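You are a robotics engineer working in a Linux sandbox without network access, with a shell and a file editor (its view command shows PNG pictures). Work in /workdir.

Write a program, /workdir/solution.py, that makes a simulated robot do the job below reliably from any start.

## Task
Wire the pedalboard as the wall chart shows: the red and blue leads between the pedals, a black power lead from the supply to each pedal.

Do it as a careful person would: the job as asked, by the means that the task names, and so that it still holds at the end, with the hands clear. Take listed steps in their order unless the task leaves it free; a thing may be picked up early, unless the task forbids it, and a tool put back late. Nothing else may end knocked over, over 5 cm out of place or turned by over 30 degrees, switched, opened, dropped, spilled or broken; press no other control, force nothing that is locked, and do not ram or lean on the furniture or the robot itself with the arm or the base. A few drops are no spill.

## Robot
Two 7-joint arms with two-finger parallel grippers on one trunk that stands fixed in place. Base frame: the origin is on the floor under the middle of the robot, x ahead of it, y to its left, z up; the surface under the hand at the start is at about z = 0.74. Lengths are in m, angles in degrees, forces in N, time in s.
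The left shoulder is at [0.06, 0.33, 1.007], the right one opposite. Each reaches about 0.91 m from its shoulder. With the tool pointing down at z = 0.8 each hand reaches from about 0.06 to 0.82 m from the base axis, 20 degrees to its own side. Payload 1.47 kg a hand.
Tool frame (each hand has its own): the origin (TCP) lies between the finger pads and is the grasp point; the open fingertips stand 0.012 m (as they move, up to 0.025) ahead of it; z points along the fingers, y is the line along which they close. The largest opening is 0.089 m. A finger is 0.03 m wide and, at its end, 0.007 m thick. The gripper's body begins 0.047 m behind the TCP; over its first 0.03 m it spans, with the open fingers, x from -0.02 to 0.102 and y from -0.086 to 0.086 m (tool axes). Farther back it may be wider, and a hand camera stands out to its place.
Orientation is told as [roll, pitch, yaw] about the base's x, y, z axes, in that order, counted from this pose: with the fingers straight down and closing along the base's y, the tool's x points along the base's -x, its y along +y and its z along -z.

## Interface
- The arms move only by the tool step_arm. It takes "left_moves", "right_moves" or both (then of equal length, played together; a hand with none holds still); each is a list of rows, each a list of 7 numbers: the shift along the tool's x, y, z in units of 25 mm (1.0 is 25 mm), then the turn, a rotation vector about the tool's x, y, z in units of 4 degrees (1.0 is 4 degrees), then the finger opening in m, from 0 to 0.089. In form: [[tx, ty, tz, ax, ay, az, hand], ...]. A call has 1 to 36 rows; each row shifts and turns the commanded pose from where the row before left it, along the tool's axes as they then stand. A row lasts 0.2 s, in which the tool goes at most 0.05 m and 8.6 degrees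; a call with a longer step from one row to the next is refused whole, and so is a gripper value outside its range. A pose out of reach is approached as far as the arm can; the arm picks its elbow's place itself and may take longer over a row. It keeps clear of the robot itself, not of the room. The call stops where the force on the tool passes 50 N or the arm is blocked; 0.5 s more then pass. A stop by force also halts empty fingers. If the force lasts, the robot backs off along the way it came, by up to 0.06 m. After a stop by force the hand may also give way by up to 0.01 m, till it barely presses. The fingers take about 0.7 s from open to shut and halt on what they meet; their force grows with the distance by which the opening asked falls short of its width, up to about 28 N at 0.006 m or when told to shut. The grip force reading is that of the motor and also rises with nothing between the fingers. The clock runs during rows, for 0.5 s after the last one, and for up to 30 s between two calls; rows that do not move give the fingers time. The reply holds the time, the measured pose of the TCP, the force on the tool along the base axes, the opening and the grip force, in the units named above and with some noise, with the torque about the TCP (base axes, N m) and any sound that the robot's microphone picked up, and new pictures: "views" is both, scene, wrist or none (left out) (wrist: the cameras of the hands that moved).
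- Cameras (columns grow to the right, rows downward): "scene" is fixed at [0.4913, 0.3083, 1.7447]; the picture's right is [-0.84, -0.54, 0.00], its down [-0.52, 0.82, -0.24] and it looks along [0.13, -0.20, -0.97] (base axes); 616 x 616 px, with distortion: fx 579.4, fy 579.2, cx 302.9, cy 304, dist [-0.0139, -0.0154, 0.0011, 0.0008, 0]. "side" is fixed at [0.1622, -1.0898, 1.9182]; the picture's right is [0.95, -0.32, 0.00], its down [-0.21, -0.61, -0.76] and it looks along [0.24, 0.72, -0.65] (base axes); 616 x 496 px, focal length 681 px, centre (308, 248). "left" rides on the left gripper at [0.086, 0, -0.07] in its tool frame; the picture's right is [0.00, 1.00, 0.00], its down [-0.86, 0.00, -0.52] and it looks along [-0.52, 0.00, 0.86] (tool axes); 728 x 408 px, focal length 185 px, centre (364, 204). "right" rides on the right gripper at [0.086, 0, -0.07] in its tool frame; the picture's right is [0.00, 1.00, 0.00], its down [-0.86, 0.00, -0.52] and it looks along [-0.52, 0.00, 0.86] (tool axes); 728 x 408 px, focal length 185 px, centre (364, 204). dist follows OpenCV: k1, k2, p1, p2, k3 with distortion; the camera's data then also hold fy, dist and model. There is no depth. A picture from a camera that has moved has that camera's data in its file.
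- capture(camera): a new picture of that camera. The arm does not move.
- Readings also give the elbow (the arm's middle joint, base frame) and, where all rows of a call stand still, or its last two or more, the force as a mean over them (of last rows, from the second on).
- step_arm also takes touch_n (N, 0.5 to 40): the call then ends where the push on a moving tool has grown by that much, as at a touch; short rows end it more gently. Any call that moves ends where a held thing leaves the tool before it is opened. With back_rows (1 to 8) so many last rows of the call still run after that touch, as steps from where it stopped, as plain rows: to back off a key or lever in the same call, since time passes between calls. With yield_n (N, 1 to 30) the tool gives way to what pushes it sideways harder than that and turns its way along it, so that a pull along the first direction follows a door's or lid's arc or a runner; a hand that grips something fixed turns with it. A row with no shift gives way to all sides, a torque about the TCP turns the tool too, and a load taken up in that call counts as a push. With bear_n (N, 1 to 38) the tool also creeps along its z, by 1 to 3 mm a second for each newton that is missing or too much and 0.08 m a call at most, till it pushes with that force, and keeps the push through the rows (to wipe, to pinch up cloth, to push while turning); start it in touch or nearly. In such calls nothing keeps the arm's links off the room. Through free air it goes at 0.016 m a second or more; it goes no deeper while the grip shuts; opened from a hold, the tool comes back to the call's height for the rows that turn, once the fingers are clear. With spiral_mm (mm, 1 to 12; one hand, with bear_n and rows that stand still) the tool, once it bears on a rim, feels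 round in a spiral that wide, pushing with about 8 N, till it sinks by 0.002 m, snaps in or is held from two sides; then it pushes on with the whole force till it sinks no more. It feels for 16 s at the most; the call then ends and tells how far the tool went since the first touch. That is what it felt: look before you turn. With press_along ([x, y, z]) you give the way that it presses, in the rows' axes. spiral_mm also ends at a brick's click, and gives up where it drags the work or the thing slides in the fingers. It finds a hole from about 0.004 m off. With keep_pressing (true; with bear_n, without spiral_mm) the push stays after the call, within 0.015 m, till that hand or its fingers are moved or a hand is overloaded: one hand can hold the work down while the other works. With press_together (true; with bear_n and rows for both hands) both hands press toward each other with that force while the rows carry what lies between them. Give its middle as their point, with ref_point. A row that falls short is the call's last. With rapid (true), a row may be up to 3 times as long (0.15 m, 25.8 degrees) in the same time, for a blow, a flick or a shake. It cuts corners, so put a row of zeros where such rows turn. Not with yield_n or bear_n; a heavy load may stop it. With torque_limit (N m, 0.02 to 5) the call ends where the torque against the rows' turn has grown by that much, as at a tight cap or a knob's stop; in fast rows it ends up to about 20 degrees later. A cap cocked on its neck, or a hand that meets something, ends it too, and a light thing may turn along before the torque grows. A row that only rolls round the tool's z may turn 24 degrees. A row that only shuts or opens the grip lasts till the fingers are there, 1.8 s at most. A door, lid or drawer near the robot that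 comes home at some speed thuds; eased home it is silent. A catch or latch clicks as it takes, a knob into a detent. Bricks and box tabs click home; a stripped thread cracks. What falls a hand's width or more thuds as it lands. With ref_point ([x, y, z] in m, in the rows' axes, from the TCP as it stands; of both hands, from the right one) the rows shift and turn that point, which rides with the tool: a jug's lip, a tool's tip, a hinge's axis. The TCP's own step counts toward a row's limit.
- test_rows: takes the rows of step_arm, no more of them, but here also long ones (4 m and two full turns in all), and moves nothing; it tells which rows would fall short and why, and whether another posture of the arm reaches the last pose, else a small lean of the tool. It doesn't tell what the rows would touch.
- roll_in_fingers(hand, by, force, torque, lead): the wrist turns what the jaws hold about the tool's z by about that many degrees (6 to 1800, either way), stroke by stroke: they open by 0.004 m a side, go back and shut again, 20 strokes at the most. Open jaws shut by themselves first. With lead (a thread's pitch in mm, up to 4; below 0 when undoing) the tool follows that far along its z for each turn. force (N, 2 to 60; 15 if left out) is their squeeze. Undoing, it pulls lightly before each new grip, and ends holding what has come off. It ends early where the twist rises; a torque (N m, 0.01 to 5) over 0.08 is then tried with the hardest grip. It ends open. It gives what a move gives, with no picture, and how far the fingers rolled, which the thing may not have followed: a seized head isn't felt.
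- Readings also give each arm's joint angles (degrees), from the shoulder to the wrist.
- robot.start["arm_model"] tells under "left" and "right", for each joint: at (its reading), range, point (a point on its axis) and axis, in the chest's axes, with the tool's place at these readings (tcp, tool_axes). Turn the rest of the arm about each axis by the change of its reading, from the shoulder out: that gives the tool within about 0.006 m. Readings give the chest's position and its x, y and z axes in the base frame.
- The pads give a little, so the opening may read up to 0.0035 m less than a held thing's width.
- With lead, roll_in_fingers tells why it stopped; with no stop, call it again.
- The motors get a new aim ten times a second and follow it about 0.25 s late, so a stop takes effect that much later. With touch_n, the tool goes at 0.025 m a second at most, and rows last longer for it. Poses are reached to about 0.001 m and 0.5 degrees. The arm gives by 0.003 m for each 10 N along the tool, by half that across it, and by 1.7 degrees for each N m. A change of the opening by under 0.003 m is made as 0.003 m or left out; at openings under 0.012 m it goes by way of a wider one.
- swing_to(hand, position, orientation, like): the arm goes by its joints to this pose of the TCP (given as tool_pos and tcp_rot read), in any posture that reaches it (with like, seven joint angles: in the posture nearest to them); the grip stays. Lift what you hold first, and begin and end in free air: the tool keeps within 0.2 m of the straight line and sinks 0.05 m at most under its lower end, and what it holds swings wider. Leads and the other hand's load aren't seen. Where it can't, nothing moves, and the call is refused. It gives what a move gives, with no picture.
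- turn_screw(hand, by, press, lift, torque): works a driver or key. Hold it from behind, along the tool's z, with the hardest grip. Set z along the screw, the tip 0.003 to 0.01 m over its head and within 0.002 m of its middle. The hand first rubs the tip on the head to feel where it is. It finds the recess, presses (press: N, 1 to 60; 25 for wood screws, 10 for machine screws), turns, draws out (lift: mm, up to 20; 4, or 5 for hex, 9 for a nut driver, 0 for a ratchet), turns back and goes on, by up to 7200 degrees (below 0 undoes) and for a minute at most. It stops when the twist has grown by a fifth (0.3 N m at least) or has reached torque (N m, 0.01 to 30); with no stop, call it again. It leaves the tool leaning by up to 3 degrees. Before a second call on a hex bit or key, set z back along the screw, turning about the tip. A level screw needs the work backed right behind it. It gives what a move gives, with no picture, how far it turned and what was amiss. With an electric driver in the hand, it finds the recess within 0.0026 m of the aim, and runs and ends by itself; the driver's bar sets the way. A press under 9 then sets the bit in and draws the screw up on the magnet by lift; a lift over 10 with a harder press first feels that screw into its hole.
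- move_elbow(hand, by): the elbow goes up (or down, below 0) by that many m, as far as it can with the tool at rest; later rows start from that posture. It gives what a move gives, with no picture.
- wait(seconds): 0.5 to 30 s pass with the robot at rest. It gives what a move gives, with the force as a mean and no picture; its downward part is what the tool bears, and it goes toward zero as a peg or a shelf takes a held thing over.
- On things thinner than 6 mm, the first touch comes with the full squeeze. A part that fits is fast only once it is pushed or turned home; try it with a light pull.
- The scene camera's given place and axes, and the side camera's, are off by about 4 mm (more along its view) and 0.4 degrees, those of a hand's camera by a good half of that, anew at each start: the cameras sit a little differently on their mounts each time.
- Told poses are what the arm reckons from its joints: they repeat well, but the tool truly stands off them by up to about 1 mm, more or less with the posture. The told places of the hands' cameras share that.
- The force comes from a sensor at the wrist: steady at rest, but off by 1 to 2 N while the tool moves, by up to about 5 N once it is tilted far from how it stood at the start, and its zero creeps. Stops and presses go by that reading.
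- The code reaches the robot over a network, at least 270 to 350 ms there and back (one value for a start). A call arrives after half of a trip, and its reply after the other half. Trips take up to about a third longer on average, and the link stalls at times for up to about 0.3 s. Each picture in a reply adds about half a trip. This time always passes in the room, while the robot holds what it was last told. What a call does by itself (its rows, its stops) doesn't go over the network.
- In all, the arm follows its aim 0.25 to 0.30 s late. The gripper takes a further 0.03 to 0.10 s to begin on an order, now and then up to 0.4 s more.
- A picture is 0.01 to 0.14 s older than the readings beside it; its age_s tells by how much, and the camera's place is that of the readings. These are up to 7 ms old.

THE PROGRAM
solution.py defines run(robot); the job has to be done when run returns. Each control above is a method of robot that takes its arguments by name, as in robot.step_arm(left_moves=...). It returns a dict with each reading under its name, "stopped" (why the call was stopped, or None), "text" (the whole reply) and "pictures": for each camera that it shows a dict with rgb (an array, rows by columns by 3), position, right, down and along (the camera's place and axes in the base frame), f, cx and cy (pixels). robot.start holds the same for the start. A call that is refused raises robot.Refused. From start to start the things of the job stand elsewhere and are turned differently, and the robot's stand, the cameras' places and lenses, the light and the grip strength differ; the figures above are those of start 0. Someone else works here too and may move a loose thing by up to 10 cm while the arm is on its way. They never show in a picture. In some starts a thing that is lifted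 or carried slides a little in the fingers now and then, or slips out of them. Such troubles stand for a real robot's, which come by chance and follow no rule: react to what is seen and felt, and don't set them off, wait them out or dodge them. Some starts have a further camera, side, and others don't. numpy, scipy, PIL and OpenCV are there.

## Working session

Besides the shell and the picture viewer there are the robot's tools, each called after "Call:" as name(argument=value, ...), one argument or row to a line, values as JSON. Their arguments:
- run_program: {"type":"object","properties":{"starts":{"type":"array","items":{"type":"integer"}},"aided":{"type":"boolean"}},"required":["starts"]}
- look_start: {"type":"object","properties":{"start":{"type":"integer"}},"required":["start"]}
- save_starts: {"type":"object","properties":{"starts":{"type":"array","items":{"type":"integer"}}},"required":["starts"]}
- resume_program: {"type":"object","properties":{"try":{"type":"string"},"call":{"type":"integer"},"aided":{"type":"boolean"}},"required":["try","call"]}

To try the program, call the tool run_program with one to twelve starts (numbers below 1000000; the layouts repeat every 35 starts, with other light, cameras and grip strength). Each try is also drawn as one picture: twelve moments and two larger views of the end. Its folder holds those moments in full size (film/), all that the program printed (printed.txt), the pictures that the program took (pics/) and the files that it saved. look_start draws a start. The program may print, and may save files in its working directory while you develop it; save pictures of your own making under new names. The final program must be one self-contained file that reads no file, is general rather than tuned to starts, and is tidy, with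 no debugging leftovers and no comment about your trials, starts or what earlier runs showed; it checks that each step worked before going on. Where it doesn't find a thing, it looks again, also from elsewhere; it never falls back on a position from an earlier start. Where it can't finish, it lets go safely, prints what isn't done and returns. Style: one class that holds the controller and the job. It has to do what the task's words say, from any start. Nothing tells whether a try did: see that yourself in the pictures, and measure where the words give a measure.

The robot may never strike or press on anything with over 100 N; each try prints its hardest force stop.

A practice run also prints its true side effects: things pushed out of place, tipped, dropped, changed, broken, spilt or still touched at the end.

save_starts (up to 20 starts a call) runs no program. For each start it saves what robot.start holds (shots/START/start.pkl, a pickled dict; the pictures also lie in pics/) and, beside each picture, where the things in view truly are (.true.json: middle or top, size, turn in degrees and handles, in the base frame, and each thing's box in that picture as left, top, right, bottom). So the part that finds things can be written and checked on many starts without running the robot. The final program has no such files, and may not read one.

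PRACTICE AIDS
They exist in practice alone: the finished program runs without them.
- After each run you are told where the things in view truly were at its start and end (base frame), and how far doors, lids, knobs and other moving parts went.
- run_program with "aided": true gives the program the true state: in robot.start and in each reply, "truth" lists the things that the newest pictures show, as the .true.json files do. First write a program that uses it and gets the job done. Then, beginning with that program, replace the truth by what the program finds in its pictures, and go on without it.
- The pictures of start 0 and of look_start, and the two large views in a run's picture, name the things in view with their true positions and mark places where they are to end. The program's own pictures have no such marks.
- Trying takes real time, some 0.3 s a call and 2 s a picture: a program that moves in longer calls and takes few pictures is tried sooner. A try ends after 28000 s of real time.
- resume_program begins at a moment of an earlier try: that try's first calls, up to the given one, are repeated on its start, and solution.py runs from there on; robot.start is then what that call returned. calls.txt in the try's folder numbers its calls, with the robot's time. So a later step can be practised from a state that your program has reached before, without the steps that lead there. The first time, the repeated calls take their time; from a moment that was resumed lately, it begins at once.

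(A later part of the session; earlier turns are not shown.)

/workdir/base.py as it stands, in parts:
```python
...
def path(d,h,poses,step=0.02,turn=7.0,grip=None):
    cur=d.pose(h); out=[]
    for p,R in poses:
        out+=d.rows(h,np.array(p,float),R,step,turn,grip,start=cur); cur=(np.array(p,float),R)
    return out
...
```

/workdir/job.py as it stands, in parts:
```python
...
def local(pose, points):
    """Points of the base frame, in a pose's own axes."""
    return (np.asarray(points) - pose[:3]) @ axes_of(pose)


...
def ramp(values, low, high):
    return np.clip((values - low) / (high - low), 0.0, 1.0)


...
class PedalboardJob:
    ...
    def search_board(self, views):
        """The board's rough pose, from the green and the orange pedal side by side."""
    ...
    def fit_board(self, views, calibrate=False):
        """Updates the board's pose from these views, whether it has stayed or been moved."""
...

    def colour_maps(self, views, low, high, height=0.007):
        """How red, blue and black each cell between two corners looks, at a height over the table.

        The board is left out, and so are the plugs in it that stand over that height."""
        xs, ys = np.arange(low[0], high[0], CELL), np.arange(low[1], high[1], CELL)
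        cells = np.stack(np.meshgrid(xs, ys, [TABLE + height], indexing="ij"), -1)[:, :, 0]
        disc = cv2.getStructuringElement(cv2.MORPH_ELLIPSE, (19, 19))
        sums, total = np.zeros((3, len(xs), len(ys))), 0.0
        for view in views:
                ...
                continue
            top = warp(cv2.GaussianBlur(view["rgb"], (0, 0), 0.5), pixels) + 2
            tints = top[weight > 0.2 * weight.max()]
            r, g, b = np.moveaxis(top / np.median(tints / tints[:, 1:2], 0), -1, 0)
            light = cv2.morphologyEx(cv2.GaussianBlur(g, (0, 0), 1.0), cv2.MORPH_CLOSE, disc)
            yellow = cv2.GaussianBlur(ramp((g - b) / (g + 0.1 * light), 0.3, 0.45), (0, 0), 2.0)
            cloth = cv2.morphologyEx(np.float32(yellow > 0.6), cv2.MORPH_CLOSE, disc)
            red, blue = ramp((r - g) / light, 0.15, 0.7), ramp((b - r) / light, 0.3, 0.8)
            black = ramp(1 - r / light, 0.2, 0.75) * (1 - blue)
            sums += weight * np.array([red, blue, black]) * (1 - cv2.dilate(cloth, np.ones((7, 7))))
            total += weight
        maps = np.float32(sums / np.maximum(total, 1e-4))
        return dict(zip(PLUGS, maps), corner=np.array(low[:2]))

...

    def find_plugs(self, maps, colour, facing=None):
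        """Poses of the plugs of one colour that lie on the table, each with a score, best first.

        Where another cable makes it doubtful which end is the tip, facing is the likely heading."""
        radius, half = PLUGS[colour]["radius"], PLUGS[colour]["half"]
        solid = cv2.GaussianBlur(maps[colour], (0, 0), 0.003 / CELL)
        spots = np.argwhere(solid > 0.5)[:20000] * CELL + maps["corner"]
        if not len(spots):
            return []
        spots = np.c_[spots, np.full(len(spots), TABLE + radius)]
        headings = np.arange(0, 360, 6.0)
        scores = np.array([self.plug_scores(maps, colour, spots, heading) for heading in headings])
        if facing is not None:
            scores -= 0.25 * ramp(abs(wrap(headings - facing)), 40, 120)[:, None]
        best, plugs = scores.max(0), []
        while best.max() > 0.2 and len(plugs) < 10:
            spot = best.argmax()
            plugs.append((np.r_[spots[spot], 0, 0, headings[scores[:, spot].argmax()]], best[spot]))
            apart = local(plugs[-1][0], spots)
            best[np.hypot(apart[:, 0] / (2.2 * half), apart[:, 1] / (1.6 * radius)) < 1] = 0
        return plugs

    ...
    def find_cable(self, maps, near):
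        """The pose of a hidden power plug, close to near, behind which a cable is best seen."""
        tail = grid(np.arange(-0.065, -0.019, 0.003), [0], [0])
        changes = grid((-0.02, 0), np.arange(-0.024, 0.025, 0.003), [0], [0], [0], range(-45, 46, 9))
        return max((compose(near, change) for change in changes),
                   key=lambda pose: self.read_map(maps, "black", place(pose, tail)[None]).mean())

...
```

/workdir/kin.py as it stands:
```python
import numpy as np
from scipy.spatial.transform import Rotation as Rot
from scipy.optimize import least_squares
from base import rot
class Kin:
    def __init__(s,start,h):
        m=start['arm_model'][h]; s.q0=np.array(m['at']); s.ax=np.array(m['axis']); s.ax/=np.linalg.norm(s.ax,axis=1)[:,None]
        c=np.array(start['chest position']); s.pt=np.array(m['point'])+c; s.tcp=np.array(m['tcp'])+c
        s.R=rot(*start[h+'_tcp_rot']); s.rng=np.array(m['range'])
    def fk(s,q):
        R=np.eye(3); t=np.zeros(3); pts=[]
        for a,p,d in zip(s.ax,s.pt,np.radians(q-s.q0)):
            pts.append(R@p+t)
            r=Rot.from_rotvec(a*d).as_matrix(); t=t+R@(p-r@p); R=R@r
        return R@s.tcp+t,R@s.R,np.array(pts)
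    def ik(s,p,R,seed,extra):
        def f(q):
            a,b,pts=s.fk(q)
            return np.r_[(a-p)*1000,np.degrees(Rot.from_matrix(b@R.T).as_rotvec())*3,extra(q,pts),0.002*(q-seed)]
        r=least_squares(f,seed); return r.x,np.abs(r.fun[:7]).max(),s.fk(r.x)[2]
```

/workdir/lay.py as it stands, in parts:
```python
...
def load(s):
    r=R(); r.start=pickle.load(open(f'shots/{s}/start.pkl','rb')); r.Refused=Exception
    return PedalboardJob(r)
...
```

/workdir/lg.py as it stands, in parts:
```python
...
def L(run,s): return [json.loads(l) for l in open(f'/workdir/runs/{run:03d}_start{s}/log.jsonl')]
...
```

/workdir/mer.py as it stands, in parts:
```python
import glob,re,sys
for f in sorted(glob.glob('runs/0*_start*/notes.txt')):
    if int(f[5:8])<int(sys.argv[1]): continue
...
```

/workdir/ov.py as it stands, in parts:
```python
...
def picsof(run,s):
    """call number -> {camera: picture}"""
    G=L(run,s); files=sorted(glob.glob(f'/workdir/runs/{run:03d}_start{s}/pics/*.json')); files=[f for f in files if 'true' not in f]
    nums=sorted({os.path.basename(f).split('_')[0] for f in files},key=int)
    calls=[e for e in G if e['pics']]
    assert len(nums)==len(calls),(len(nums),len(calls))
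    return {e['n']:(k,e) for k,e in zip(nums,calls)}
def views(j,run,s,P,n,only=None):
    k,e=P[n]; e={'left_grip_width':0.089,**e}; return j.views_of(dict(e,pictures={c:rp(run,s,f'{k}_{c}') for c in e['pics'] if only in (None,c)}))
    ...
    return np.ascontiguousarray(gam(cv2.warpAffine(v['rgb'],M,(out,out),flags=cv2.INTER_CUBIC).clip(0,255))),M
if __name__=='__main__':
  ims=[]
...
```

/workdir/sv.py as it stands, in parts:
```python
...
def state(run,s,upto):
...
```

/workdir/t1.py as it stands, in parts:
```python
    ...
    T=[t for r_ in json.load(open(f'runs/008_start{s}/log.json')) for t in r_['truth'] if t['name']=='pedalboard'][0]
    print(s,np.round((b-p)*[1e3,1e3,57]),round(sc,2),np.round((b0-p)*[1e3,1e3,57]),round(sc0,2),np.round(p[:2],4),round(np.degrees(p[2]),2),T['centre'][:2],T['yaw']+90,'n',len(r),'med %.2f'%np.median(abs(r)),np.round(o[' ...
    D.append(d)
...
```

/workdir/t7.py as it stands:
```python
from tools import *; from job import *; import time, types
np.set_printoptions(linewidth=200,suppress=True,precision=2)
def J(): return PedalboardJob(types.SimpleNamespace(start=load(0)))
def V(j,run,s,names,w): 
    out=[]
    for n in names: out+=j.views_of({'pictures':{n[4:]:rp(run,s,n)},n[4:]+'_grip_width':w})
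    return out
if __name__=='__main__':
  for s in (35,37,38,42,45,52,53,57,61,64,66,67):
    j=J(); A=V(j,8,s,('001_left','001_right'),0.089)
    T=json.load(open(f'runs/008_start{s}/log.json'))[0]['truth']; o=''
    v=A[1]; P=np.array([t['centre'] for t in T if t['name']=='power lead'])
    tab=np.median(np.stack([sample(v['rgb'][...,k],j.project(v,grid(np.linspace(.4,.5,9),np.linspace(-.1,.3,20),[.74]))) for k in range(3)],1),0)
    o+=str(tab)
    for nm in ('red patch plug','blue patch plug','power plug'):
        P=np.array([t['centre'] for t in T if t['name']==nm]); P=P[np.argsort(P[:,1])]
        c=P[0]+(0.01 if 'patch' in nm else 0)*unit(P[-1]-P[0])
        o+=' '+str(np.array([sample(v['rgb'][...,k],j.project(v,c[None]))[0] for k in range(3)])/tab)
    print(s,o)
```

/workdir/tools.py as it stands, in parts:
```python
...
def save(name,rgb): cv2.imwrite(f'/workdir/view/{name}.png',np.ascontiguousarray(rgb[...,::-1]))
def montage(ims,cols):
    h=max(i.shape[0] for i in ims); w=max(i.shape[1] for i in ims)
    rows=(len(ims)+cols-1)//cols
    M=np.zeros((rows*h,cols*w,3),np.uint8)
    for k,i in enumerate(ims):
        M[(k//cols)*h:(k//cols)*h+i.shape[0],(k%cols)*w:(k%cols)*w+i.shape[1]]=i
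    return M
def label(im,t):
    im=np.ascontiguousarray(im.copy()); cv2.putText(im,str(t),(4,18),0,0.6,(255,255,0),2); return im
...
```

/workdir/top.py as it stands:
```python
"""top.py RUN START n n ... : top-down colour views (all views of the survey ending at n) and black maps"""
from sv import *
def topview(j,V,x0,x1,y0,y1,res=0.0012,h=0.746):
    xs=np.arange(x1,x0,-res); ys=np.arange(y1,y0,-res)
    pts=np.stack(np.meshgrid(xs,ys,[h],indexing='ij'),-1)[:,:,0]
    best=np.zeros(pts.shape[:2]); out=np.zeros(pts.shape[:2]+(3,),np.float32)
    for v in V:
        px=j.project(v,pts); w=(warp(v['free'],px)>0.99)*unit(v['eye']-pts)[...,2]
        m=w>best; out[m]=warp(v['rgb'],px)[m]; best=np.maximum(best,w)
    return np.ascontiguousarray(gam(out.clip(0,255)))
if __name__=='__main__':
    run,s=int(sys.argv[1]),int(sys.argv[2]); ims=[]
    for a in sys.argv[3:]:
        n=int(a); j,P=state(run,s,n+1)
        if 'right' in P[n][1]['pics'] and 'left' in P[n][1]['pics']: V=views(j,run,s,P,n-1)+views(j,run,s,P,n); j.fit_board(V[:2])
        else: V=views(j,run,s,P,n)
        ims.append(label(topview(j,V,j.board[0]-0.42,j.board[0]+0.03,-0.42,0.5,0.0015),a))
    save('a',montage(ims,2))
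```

```bash
cd /workdir && cat > both.py <<'E'
import json,sys,numpy as np
from lg import L
run,s,a,b=map(int,sys.argv[1:5])
for e in L(run,s):
    if a<=e['n']<=b and 'left_wrist_force' in e:
        ar=e['args']; nr=len(ar.get('left_moves',ar.get('right_moves',[])))
        print(e['n'],'%.1f'%e['time_s'],e['call'][:5],nr,''.join(k[0].upper() for k in ar if 'moves' in k),e.get('heard') or '',(e['stopped'] or '')[:80])
        for h in (sys.argv[5:] or ('left','right')):
            print('    ',h[0],np.round(np.array(e[h+'_tool_pos'])*1e3,1).tolist(),np.round(e[h+'_tcp_rot']).astype(int).tolist(),'F',np.round(e[h+'_wrist_force']).astype(int).tolist(),'q',np.round(e[h+'_joint angles']).astype(int).tolist())
E
python both.py 29 192 50 64
```

```text
50 135.6 step_ 16 R  
     l [652.4, 258.8, 801.5] [0, 0, 179] F [1, 0, 0] q [53, 59, -65, 92, 57, 68, -25]
     r [715.4, 5.1, 841.4] [-17, -10, 92] F [0, 0, 0] q [24, 48, 3, 75, -2, 38, 116]
51 137.8 step_ 7 R  stopped in row 6 (right hand): the force on the tool changed by as much as was a
     l [652.4, 258.8, 801.5] [0, 0, 179] F [0, 0, 0] q [53, 59, -65, 92, 57, 68, -25]
     r [714.9, 5.9, 828.2] [-17, -10, 92] F [0, 0, 1] q [25, 49, 3, 75, -1, 37, 116]
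52 139.0 step_ 1 R  
     l [652.4, 258.8, 801.5] [0, 0, 179] F [2, 0, -1] q [53, 59, -65, 92, 57, 68, -25]
     r [714.9, 6.0, 828.0] [-18, -10, 92] F [-1, -1, 11] q [25, 48, 3, 76, -2, 35, 117]
53 140.1 step_ 1 R  
     l [652.4, 258.8, 801.5] [0, 0, 179] F [2, 0, -1] q [53, 59, -65, 92, 57, 68, -25]
     r [714.7, 6.0, 827.8] [-18, -10, 92] F [-2, -3, 18] q [25, 48, 3, 77, -2, 35, 117]
54 141.3 step_ 1 R  
     l [652.3, 258.8, 801.5] [0, 0, 179] F [3, 0, -1] q [53, 59, -65, 92, 57, 68, -25]
     r [714.6, 6.0, 827.8] [-18, -10, 92] F [-3, -3, 21] q [25, 48, 3, 77, -2, 34, 117]
55 142.5 step_ 1 L  
     l [649.8, 258.5, 801.5] [0, 0, 180] F [3, 1, -2] q [54, 59, -65, 93, 57, 67, -25]
     r [714.6, 6.0, 827.8] [-18, -10, 92] F [-3, -3, 21] q [25, 48, 2, 77, -2, 34, 117]
56 143.8 step_ 1 L  stopped in row 1 (right hand): the force on the tool passed its limit at 50 N (t
     l [658.7, 259.3, 800.8] [0, -1, 179] F [5, 0, -1] q [52, 59, -64, 90, 56, 68, -24]
     r [715.4, 5.6, 828.6] [-19, -10, 92] F [-1, -1, 2] q [26, 48, 2, 77, -2, 34, 117]
57 145.0 step_ 1 L  
     l [658.6, 259.1, 800.8] [0, 0, 180] F [3, 0, -1] q [52, 59, -64, 90, 56, 68, -24]
     r [715.3, 5.6, 828.6] [-19, -10, 92] F [0, -2, 3] q [25, 48, 2, 77, -2, 34, 117]
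58 146.1 step_ 1 L  
     l [655.5, 258.9, 800.7] [0, -1, 180] F [5, 1, -2] q [52, 59, -64, 91, 56, 68, -24]
     r [715.3, 5.6, 828.5] [-19, -10, 92] F [0, -2, 3] q [25, 48, 2, 77, -2, 34, 117]
59 147.2 step_ 1 L  
     l [662.8, 259.1, 801.0] [0, -1, 180] F [-15, 2, 2] q [50, 60, -63, 87, 55, 69, -23]
     r [714.3, 6.7, 828.5] [-19, -10, 92] F [-2, -1, 4] q [25, 48, 2, 77, -2, 34, 117]
60 148.3 step_ 1 L  
     l [662.6, 259.0, 800.8] [-1, -1, 180] F [5, 3, -1] q [51, 59, -63, 88, 55, 69, -23]
     r [714.5, 6.8, 828.5] [-19, -10, 92] F [-2, -1, 4] q [25, 48, 2, 77, -2, 34, 117]
61 149.5 step_ 1 L  
     l [660.2, 259.0, 800.8] [-1, 0, 180] F [7, 2, -3] q [52, 59, -63, 90, 55, 68, -24]
     r [714.5, 6.8, 828.5] [-19, -10, 92] F [-1, -1, 4] q [25, 48, 2, 77, -2, 34, 117]
62 150.6 step_ 1 L  
     l [666.0, 259.6, 801.2] [0, -1, 180] F [-16, 2, 5] q [50, 60, -64, 87, 56, 70, -23]
     r [714.2, 6.8, 828.5] [-19, -10, 92] F [-1, -1, 4] q [25, 48, 2, 78, -2, 34, 117]
63 151.8 step_ 1 L  
     l [665.9, 259.7, 801.0] [0, -1, 179] F [6, 2, -2] q [50, 60, -63, 87, 56, 69, -24]
     r [714.5, 6.8, 828.5] [-19, -10, 92] F [-2, -1, 4] q [25, 48, 2, 77, -2, 34, 117]
64 153.2 step_ 14 L  stopped in row 3 (left hand): the force on the tool changed by as much as was as
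     l [663.4, 259.4, 801.2] [0, -1, 179] F [-7, 2, 3] q [51, 60, -63, 88, 56, 69, -24]
     r [714.3, 6.8, 828.6] [-19, -10, 92] F [0, 0, 1] q [26, 48, 2, 78, -2, 34, 117]
```

```bash
cd /workdir && awk '$1>=329 && $1<=425' runs/029_start222/notes.txt | grep -vE " (holding|landed|fits|watch) " | cut -c1-200; python - <<'E'
from top import *
run,s=29,222
ims=[]
for n in (317,349,361,373):
    j,P=state(run,s,n+1)
    V=views(j,run,s,P,n-1)+views(j,run,s,P,n); j.fit_board(V[:2])
    ims.append(label(topview(j,[V[0]],0.48,0.72,-0.2,0.12,0.0006,0.782),str(n)))
save('a',montage(ims,2))
E
```

```text
330 t=803 at [-1.9  0.3  0.3] [-1.1  1.   0.2]  ): the force on the tool changed
331 t=816 at [ 5.5 -0.   2. ] [-2.9 -1.9 -2.1]  ): it sank and bears again, or i
335 t=824 at [ 5.5 -0.1  2. ] [ 1.4  0.5 -0.9]  
337 t=826 at [ 6.9 -0.1  2. ] [-20.8  -7.9   6.1]  
338 t=827 at [ 6.9 -0.2  1.8] [ 0.1  0.2 -0.7]  
340 t=830 at [ 6.5 -0.1  2.1] [-18.   -6.8   5. ]  
342 t=832 at [3.8 0.  2.4] [-4.2 -1.7  1.7]  ): the force on the tool changed
345 t=839 SETBACK the plug did not snap into supply 1
349 t=850 sockets [709.9 138.5 740.0 0.0 0.0 6.4] 5/0.89 3/0.74 4/0.92 4/0.96 3/0.67 4/0.24 5/0.63 4/0.67 4/-0.39 [(97, 0.4, 4.0, 2.0), (102, 0.42, 4.0, 2.0)]
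349 t=850 socket supply 1
349 t=850 merits (637 -25) 2.70 (421 -435) 2.01 (573 -37) 1.90 (523 16) 1.61 (541 -15) 1.47 (423 317) 0.99 (516 152) 0.65
349 t=850 pull [637.9 -26.0 746.0 0.0 0.0 6.0] [534.0 -3.3 746.0 0.0 0.0 -51.0] right 22
352 t=863 pulling [-0.2 -0.1 -0.5 0.0 0.1 -0.1]
353 t=864 pulling 0.0043
355 t=867 pulled [38.3 -46.1 10.5 0.2 -0.2 -0.4] 0.0043
361 t=881 sockets [709.0 138.7 740.0 0.0 0.0 6.6] 4/0.84 3/0.79 3/0.89 4/0.94 4/0.73 3/0.22 3/0.78 3/0.66 3/-0.22 [(76, 0.29, -1.0, 0.0), (86, 0.32, -1.0, 0.0)]
361 t=881 socket supply 1
361 t=881 merits (635 -20) 2.70 (302 -303) 1.53 (518 25) 1.52 (419 -434) 1.50 (539 -9) 1.48 (425 317) 1.12 (518 154) 0.56 (365 179) 0.05
361 t=881 pull [635.5 -20.0 746.0 0.0 0.0 354.0] [490.8 47.5 746.0 0.0 0.0 -42.0] right 24
364 t=892 pulling [-0.0 -0.7 -0.6 0.1 0.1 0.0]
365 t=894 pulling 0.0027
367 t=897 pulled [42.8 -38.5 10.8 0.2 -0.3 -0.3] 0.0027
373 t=911 sockets [709.0 138.4 740.0 0.0 0.0 6.6] 4/0.60 3/0.82 3/0.92 4/0.93 -3/0.10 2/0.47 3/0.66 3/0.70 7/-0.14 [(86, 0.32, -0.0, -0.0), (82, 0.31, -0.0, -0.0)]
373 t=911 socket supply 1
373 t=911 merits (635 -21) 2.72 (648 -97) 2.57 (594 -48) 1.83 (543 -12) 1.83 (521 19) 1.19 (425 317) 1.12 (513 176) 0.58
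373 t=911 pull [635.5 -21.5 746.0 0.0 0.0 354.0] [501.3 -12.9 746.0 0.0 0.0 -6.0] right 24
376 t=924 pulling [0.1 0.3 -1.0 -0.1 0.1 0.2]
377 t=926 pulling 0.0023
379 t=931 pulled [-0.5 -0.0 10.5 -0.1 0.1 -0.2] 0.0023
385 t=945 sockets [709.8 138.7 740.0 0.0 0.0 6.7] 5/0.82 3/0.67 3/0.93 4/0.94 -1/0.03 3/0.31 4/0.80 3/0.72 7/-0.30 [(109, 0.43, 1.0, 0.0), (109, 0.44, 1.0, 0.0)]
385 t=945 socket supply 1
385 t=945 merits (649 -96) 2.82 (574 -9) 2.09 (421 -435) 2.01 (589 -40) 1.84 (537 -6) 1.81 (520 20) 1.69 (270 -325) 0.71 (513 160) 0.70 (424 316) 0.61
385 t=945 pull [649.8 -96.5 746.0 0.0 0.0 336.0] [602.4 -61.5 746.0 0.0 0.0 -51.0] right 23
388 t=957 pulling [0.1 1.3 2.3 0.0 0.0 0.3]
389 t=958 pulling 0.0008
391 t=962 SETBACK the fingers missed the black cable
395 t=972 sockets [709.0 138.4 740.0 0.0 0.0 6.6] 4/0.89 3/0.79 4/0.94 3/0.94 -3/-0.04 4/0.21 4/0.51 3/0.69 7/-0.16 [(77, 0.3, -1.0, -0.0), (78, 0.31, -1.0, -0.0)]
395 t=972 socket supply 1
395 t=972 merits (644 -94) 2.78 (581 -8) 2.14 (599 -45) 2.12 (545 -6) 1.76 (525 25) 1.60 (419 -434) 1.56 (296 -306) 1.53 (425 317) 0.89 (260 -318) 0.82 (365 181) 0.27
395 t=972 pull [644.5 -95.0 746.0 0.0 0.0 324.0] [601.0 -54.5 746.0 0.0 0.0 -54.0] right 23
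398 t=982 pulling [0.3 -0.1 6.3 0.4 -0.1 -0.1]
399 t=984 pulling 0.0000
401 t=988 SETBACK the fingers missed the black cable
405 t=997 sockets [710.1 138.5 740.0 0.0 0.0 6.6] 4/0.67 3/0.89 4/0.92 4/0.96 -3/-0.17 3/0.53 5/0.51 3/0.71 7/-0.15 [(106, 0.4, 1.0, 0.0), (107, 0.41, 1.0, 0.0)]
405 t=997 socket supply 3
405 t=997 merits (551 -12) 3.87 (572 -20) 3.20 (582 -9) 3.01 (642 -96) 2.34 (602 -52) 1.74 (425 316) 1.57 (516 170) 1.24
405 t=997 plan [551.1 -12.5 746.0 0.0 0.0 300.0] right [  0.   0. 180.] True
411 t=1012 grasp [543.3 -2.0 746.0 0.0 0.0 282.0] 0.0027
414 t=1016 grasp [543.3 -2.0 746.0 0.0 0.0 282.0] 0.0016
416 t=1020 SETBACK the grip on the black plug is 1.6 mm wide
420 t=1030 sockets [709.2 138.7 740.0 0.0 0.0 6.7] 3/0.84 4/0.63 3/0.92 3/0.94 3/-0.01 3/0.30 6/0.37 3/0.68 8/-0.25 [(85, 0.34, -1.0, 0.0), (90, 0.36, -1.0, 0.0)]
420 t=1030 socket supply 3
420 t=1030 merits (544 -9) 4.11 (646 -102) 3.17 (575 -25) 2.77 (689 -119) 2.45 (596 -49) 2.24 (743 -114) 2.22 (424 317) 1.59 (586 -18) 1.36 (421 -435) 1.17 (517 160) -2.09
420 t=1030 plan [544.2 -9.5 746.0 0.0 0.0 294.0] right [  0.   0. 180.] True
```

View /workdir/view/a.png

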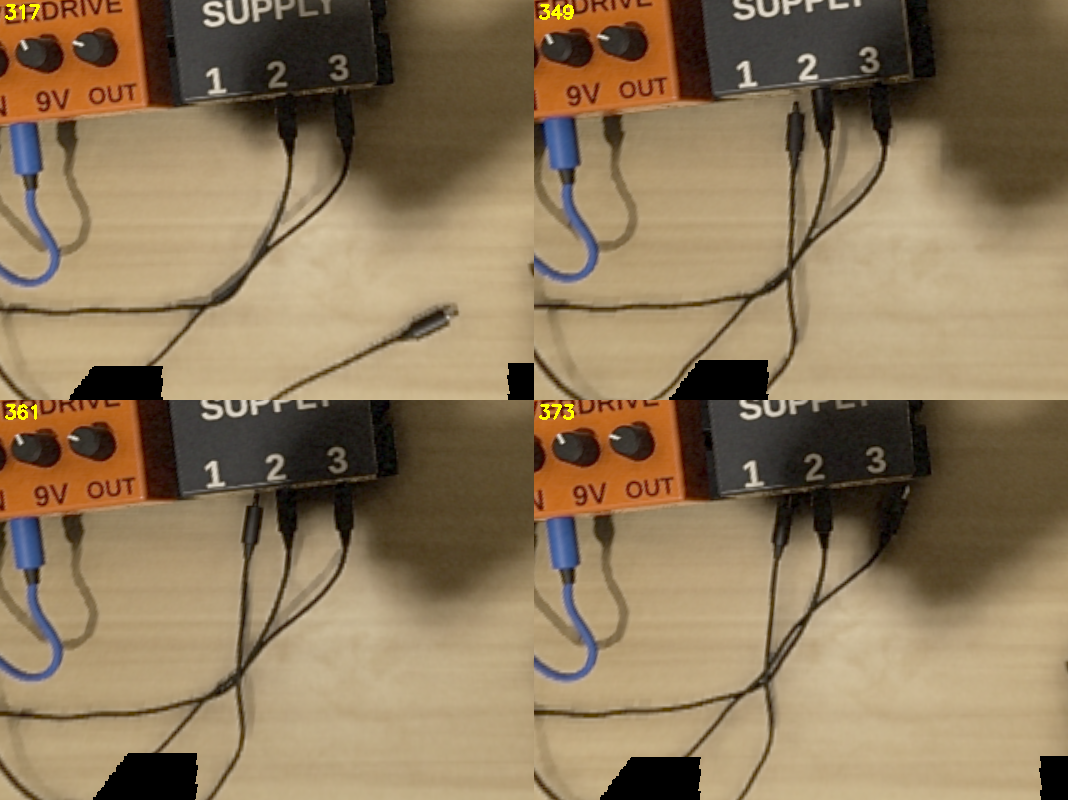

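```bash
cd /workdir && cat > ds.py <<'E'
"""collects first surveys (with true black plugs) and tug frames"""
from ov import *
import pickle,json
def truth(s):
    T={}
    for f in glob.glob(f'shots/{s%35}/pics/*.true.json'):
        d=json.load(open(f)); d=d if isinstance(d,list) else d.get('things',d)
        for t in d:
            if 'plug' in t['name']: T[(t['name'],tuple(t['centre']))]=1
    return [(n,np.array(c)) for n,c in T]
def surveys(first=18):
    for d in sorted(glob.glob('runs/0*_start*')):
        run,s=int(d[5:8]),int(d.split('start')[1])
        if run<first or not os.path.exists(d+'/notes.txt'): continue
        try:
            P=picsof(run,s); ks=list(P)
            n=[int(l.split()[0]) for l in open(d+'/notes.txt') if ' socket ' in l][0]
            if n>14: continue
            j=J(); j.board=j.search_board(views(j,run,s,P,0)); j.fit_board(views(j,run,s,P,ks[1])+views(j,run,s,P,ks[2]),True)
            j.fit_board(views(j,run,s,P,n-1))
            yield run,s,n,j.board,j.mounts
        except Exception as e: print(d,repr(e)[:80])
if __name__=='__main__':
    D=list(surveys()); pickle.dump(D,open('ds.pkl','wb')); print(len(D),sorted({d[1] for d in D}))
E
python ds.py
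```

```text
37 [117, 121, 126, 131, 152, 167, 178, 179, 180, 181, 184, 185, 186, 187, 189, 192, 194, 199, 213, 222]
```

```bash
cd /workdir && grep -n "class J" -A8 t7.py | head -14; cat > ev.py <<'E'
from ds import *
import job,inspect,textwrap,sys
D=pickle.load(open('ds.pkl','rb')); seen=set(); data=[]
for run,s,n,b,m in D:
    if s in seen: continue
    seen.add(s); j=J(); j.board,j.mounts=b,m; P=picsof(run,s)
    data.append((s,j,views(j,run,s,P,n-1)+views(j,run,s,P,n),[c for k,c in truth(s) if k=='power plug']))
j,P=None,None
import sv
j,P=sv.state(29,194,145); V=views(j,29,194,P,143)+views(j,29,194,P,144); j.fit_board(V[:2])
extra=[('194b',j,V,[np.array(c) for c in ((0.418,0.315),(0.376,0.344),(0.345,0.267))]),('194t',j,views(j,29,194,P,191),[np.array(c) for c in ((0.376,0.344),(0.341,0.226))])]
src=textwrap.dedent(inspect.getsource(job.PedalboardJob.colour_maps)); src2=textwrap.dedent(inspect.getsource(job.PedalboardJob.find_plugs))
def variant(name,*subs):
    a,b=src,src2
    for x,y in subs:
        assert x in a+b,x
        a,b=a.replace(x,y),b.replace(x,y)
    g=dict(vars(job)); exec(a,g); exec(b,g)
    T=[];Fa=[];ex=[]
    for s,j,V,tr in data+extra:
        maps=g['colour_maps'](j,V,(j.board[0]-0.45,-0.5),(j.board[0]+0.05,0.56)); F=g['find_plugs'](j,maps,'black')
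        sc=[max([c for p,c in F if math.dist(p[:2],t[:2])<0.014],default=0) for t in tr]
        if isinstance(s,str): ex+=sc; continue
        T+=sc; Fa+=[c for p,c in F if min(math.dist(p[:2],t[:2]) for t in tr)>0.02 and local(j.board,p[:3])[0]>-0.36]
    T=np.sort(T);Fa=np.sort(Fa)[::-1]
    print('%-10s true low'%name,T[:7].round(2),'med %.2f'%np.median(T),'false n',len(Fa),Fa[:6].round(2),'extra',np.round(ex,2))
K='black = ramp(1 - r / light, 0.2, 0.75) * (1 - blue)'
if __name__=='__main__':
    variant('base')
    variant('solid.35',('solid > 0.5','solid > 0.35'))
    for k in (0.7,1.4):
        variant('grey%.1f'%k,(K,'black = ramp(1 - (r - %f * np.clip(b - r, 0, 0.4 * light)) / light, 0.2, 0.75) * (1 - cv2.dilate(ramp((b - r) / light, 0.5, 0.9), np.ones((5, 5))))'%k))
E
python ev.py
```

```text
base       true low [0.38 0.39 0.48 0.48 0.49 0.5  0.5 ] med 0.78 false n 36 [0.51 0.49 0.48 0.48 0.45 0.45] extra [0.   0.39 0.67 0.   0.3 ]
solid.35   true low [0.38 0.39 0.48 0.48 0.49 0.5  0.5 ] med 0.78 false n 54 [0.51 0.5  0.48 0.48 0.46 0.45] extra [0.27 0.39 0.67 0.   0.3 ]
grey0.7    true low [0.   0.   0.48 0.48 0.5  0.52 0.56] med 0.77 false n 63 [0.56 0.53 0.53 0.53 0.53 0.52] extra [0.   0.39 0.68 0.   0.29]
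grey1.4    true low [0.   0.   0.   0.42 0.48 0.48 0.5 ] med 0.70 false n 59 [0.64 0.59 0.59 0.57 0.57 0.56] extra [0.   0.39 0.67 0.   0.  ]
```

```bash
cd /workdir && cat > ev2.py <<'E'
from ev import *
S=('solid > 0.5','solid > 0.35')
A=('sums += weight * np.array([red, blue, black]) * (1 - cv2.dilate(cloth, np.ones((7, 7))))','sums += weight * (np.array([red, blue, black]) * (1 - cv2.dilate(cloth, np.ones((7, 7))))) ** 2')
B=('maps = np.float32(sums / np.maximum(total, 1e-4))','maps = np.float32(np.sqrt(sums / np.maximum(total, 1e-4)))')
variant('rms',A,B)
variant('rms.35',A,B,S)
variant('steep2',('steep ** 4','steep ** 2'),S)
variant('ramp.65',(K,'black = ramp(1 - r / light, 0.2, 0.65) * (1 - blue)'),S)
variant('ramp.15.65',(K,'black = ramp(1 - r / light, 0.15, 0.65) * (1 - blue)'),S)
variant('disc25',('(19, 19)','(25, 25)'),S)
variant('close',(K,K+'\n        black = cv2.morphologyEx(black, cv2.MORPH_CLOSE, np.ones((3, 3)))'),S)
E
python ev2.py
```

```text
rms        true low [0.34 0.43 0.48 0.49 0.51 0.53 0.54] med 0.77 false n 53 [0.51 0.49 0.49 0.48 0.48 0.47] extra [0.41 0.47 0.65 0.   0.3 ]
rms.35     true low [0.34 0.43 0.48 0.49 0.51 0.53 0.54] med 0.77 false n 62 [0.51 0.5  0.49 0.48 0.48 0.48] extra [0.41 0.47 0.65 0.   0.3 ]
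steep2     true low [0.36 0.45 0.47 0.49 0.49 0.5  0.51] med 0.78 false n 64 [0.5  0.49 0.49 0.47 0.47 0.44] extra [0.31 0.43 0.69 0.   0.29]
ramp.65    true low [0.43 0.54 0.6  0.61 0.62 0.62 0.64] med 0.86 false n 60 [0.59 0.58 0.54 0.54 0.51 0.51] extra [0.42 0.51 0.87 0.29 0.44]
ramp.15.65 true low [0.44 0.55 0.6  0.62 0.63 0.65 0.66] med 0.84 false n 62 [0.59 0.58 0.56 0.53 0.53 0.51] extra [0.47 0.56 0.88 0.32 0.45]
disc25     true low [0.46 0.48 0.49 0.52 0.53 0.56 0.57] med 0.80 false n 55 [0.51 0.51 0.5  0.49 0.47 0.47] extra [0.4  0.49 0.73 0.24 0.35]
close      true low [0.38 0.4  0.48 0.48 0.51 0.53 0.53] med 0.79 false n 56 [0.51 0.5  0.5  0.49 0.48 0.45] extra [0.28 0.39 0.67 0.   0.3 ]
```

```bash
cd /workdir && cat > ev2.py <<'E'
from ev import *
S=('solid > 0.5','solid > 0.42')
variant('.68 d25',(K,'black = ramp(1 - r / light, 0.2, 0.68) * (1 - blue)'),S,('(19, 19)','(25, 25)'))
variant('.65 d23',(K,'black = ramp(1 - r / light, 0.2, 0.65) * (1 - blue)'),S,('(19, 19)','(23, 23)'))
variant('.65 d23 s3',(K,'black = ramp(1 - r / light, 0.2, 0.65) * (1 - blue)'),S,('(19, 19)','(23, 23)'),('steep ** 4','steep ** 2'))
for s,j,V,tr in data:
    maps=j.colour_maps(V,(j.board[0]-0.45,-0.5),(j.board[0]+0.05,0.56)); F=j.find_plugs(maps,'black')
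    print(s,[(np.round(local(j.board,p[:3])[:2]*1e3).astype(int).tolist(),round(float(c),2)) for p,c in F if min(math.dist(p[:2],t[:2]) for t in tr)>0.02 and c>0.38],end='; ')
E
python ev2.py
```

```text
.68 d25    true low [0.49 0.5  0.55 0.58 0.59 0.59 0.61] med 0.84 false n 60 [0.57 0.56 0.53 0.52 0.52 0.51] extra [0.51 0.57 0.85 0.33 0.44]
.65 d23    true low [0.49 0.53 0.58 0.61 0.61 0.62 0.65] med 0.86 false n 59 [0.59 0.59 0.54 0.54 0.53 0.52] extra [0.52 0.59 0.89 0.36 0.48]
.65 d23 s3 true low [0.46 0.5  0.59 0.6  0.64 0.65 0.66] med 0.86 false n 69 [0.61 0.6  0.54 0.53 0.53 0.51] extra [0.54 0.62 0.89 0.34 0.47]
117 []; 121 [([-263, -126], 0.48), ([-270, -195], 0.39)]; 126 [([-121, 5], 0.39)]; 131 []; 152 []; 167 [([-178, -35], 0.48), ([-224, -161], 0.45)]; 178 [([-275, 327], 0.45)]; 179 []; 180 []; 181 []; 184 []; 186 []; 187 []; 189 [([-231, -81], 0.51), ([-344, -504], 0.41), ([-228, -62], 0.38)]; 185 [([-258, 319], 0.42)]; 192 [([-297, -63], 0.49), ([-292, -37], 0.41)]; 194 []; 199 []; 213 [([-274, 325], 0.43), ([-487, -366], 0.43), ([-365, -495], 0.41)]; 222 []; 
```

```bash
cd /workdir && python both.py 29 222 338 344 right; grep -h " fits " runs/029_start*/notes.txt | awk '{print ($6==746.0?"black":"patch"), $NF}' | sort -k1,1 -k2,2n | awk '{a[$1]=a[$1]" "substr($2,1,4)} END{for(k in a) print k, substr(a[k],1,150)}'
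```

```text
338 827.4 step_ 1 R  
     r [642.6, -19.5, 805.3] [-2, -4, -174] F [0, 0, -1] q [11, 54, 26, 67, -19, 66, 31]
339 828.5 step_ 1 R  
     r [640.6, -19.7, 805.5] [-2, -4, -174] F [3, 1, -2] q [11, 53, 26, 68, -19, 66, 31]
340 829.5 step_ 1 R  
     r [642.4, -19.2, 805.7] [-1, -5, -174] F [-18, -7, 5] q [12, 55, 26, 66, -19, 68, 31]
341 830.6 step_ 1 R  
     r [642.2, -19.4, 805.6] [-2, -4, -174] F [0, 0, -1] q [12, 54, 26, 67, -19, 67, 31]
342 831.9 step_ 6 R  stopped in row 2 (right hand): the force on the tool changed by as much as was a
     r [639.7, -19.5, 806.0] [-2, -4, -174] F [-4, -2, 2] q [12, 54, 26, 67, -19, 67, 31]
343 833.6 step_ 1 R  
     r [639.5, -19.7, 805.7] [-1, -5, -174] F [0, 0, 0] q [12, 54, 26, 67, -19, 67, 31]
344 836.5 step_ 6 R  
     r [644.3, -20.8, 938.5] [0, 0, -174] F [0, 0, 0] q [13, 44, 26, 62, -18, 77, 31]
patch  0.80 0.80 0.85 0.85 0.86 0.86 0.86 0.86 0.88 0.89 0.89 0.90 0.90 0.92 0.92 0.92 0.93 0.93 0.94 0.95 0.95 0.96 0.97 0.97
black  0.36 0.36 0.37 0.39 0.39 0.41 0.42 0.55 0.61 0.63 0.63 0.64 0.64 0.65 0.66 0.66 0.66 0.67 0.67 0.67 0.67 0.69 0.70 0.70 0.71 0.72 0.72 0.72 0.73 0.73
```

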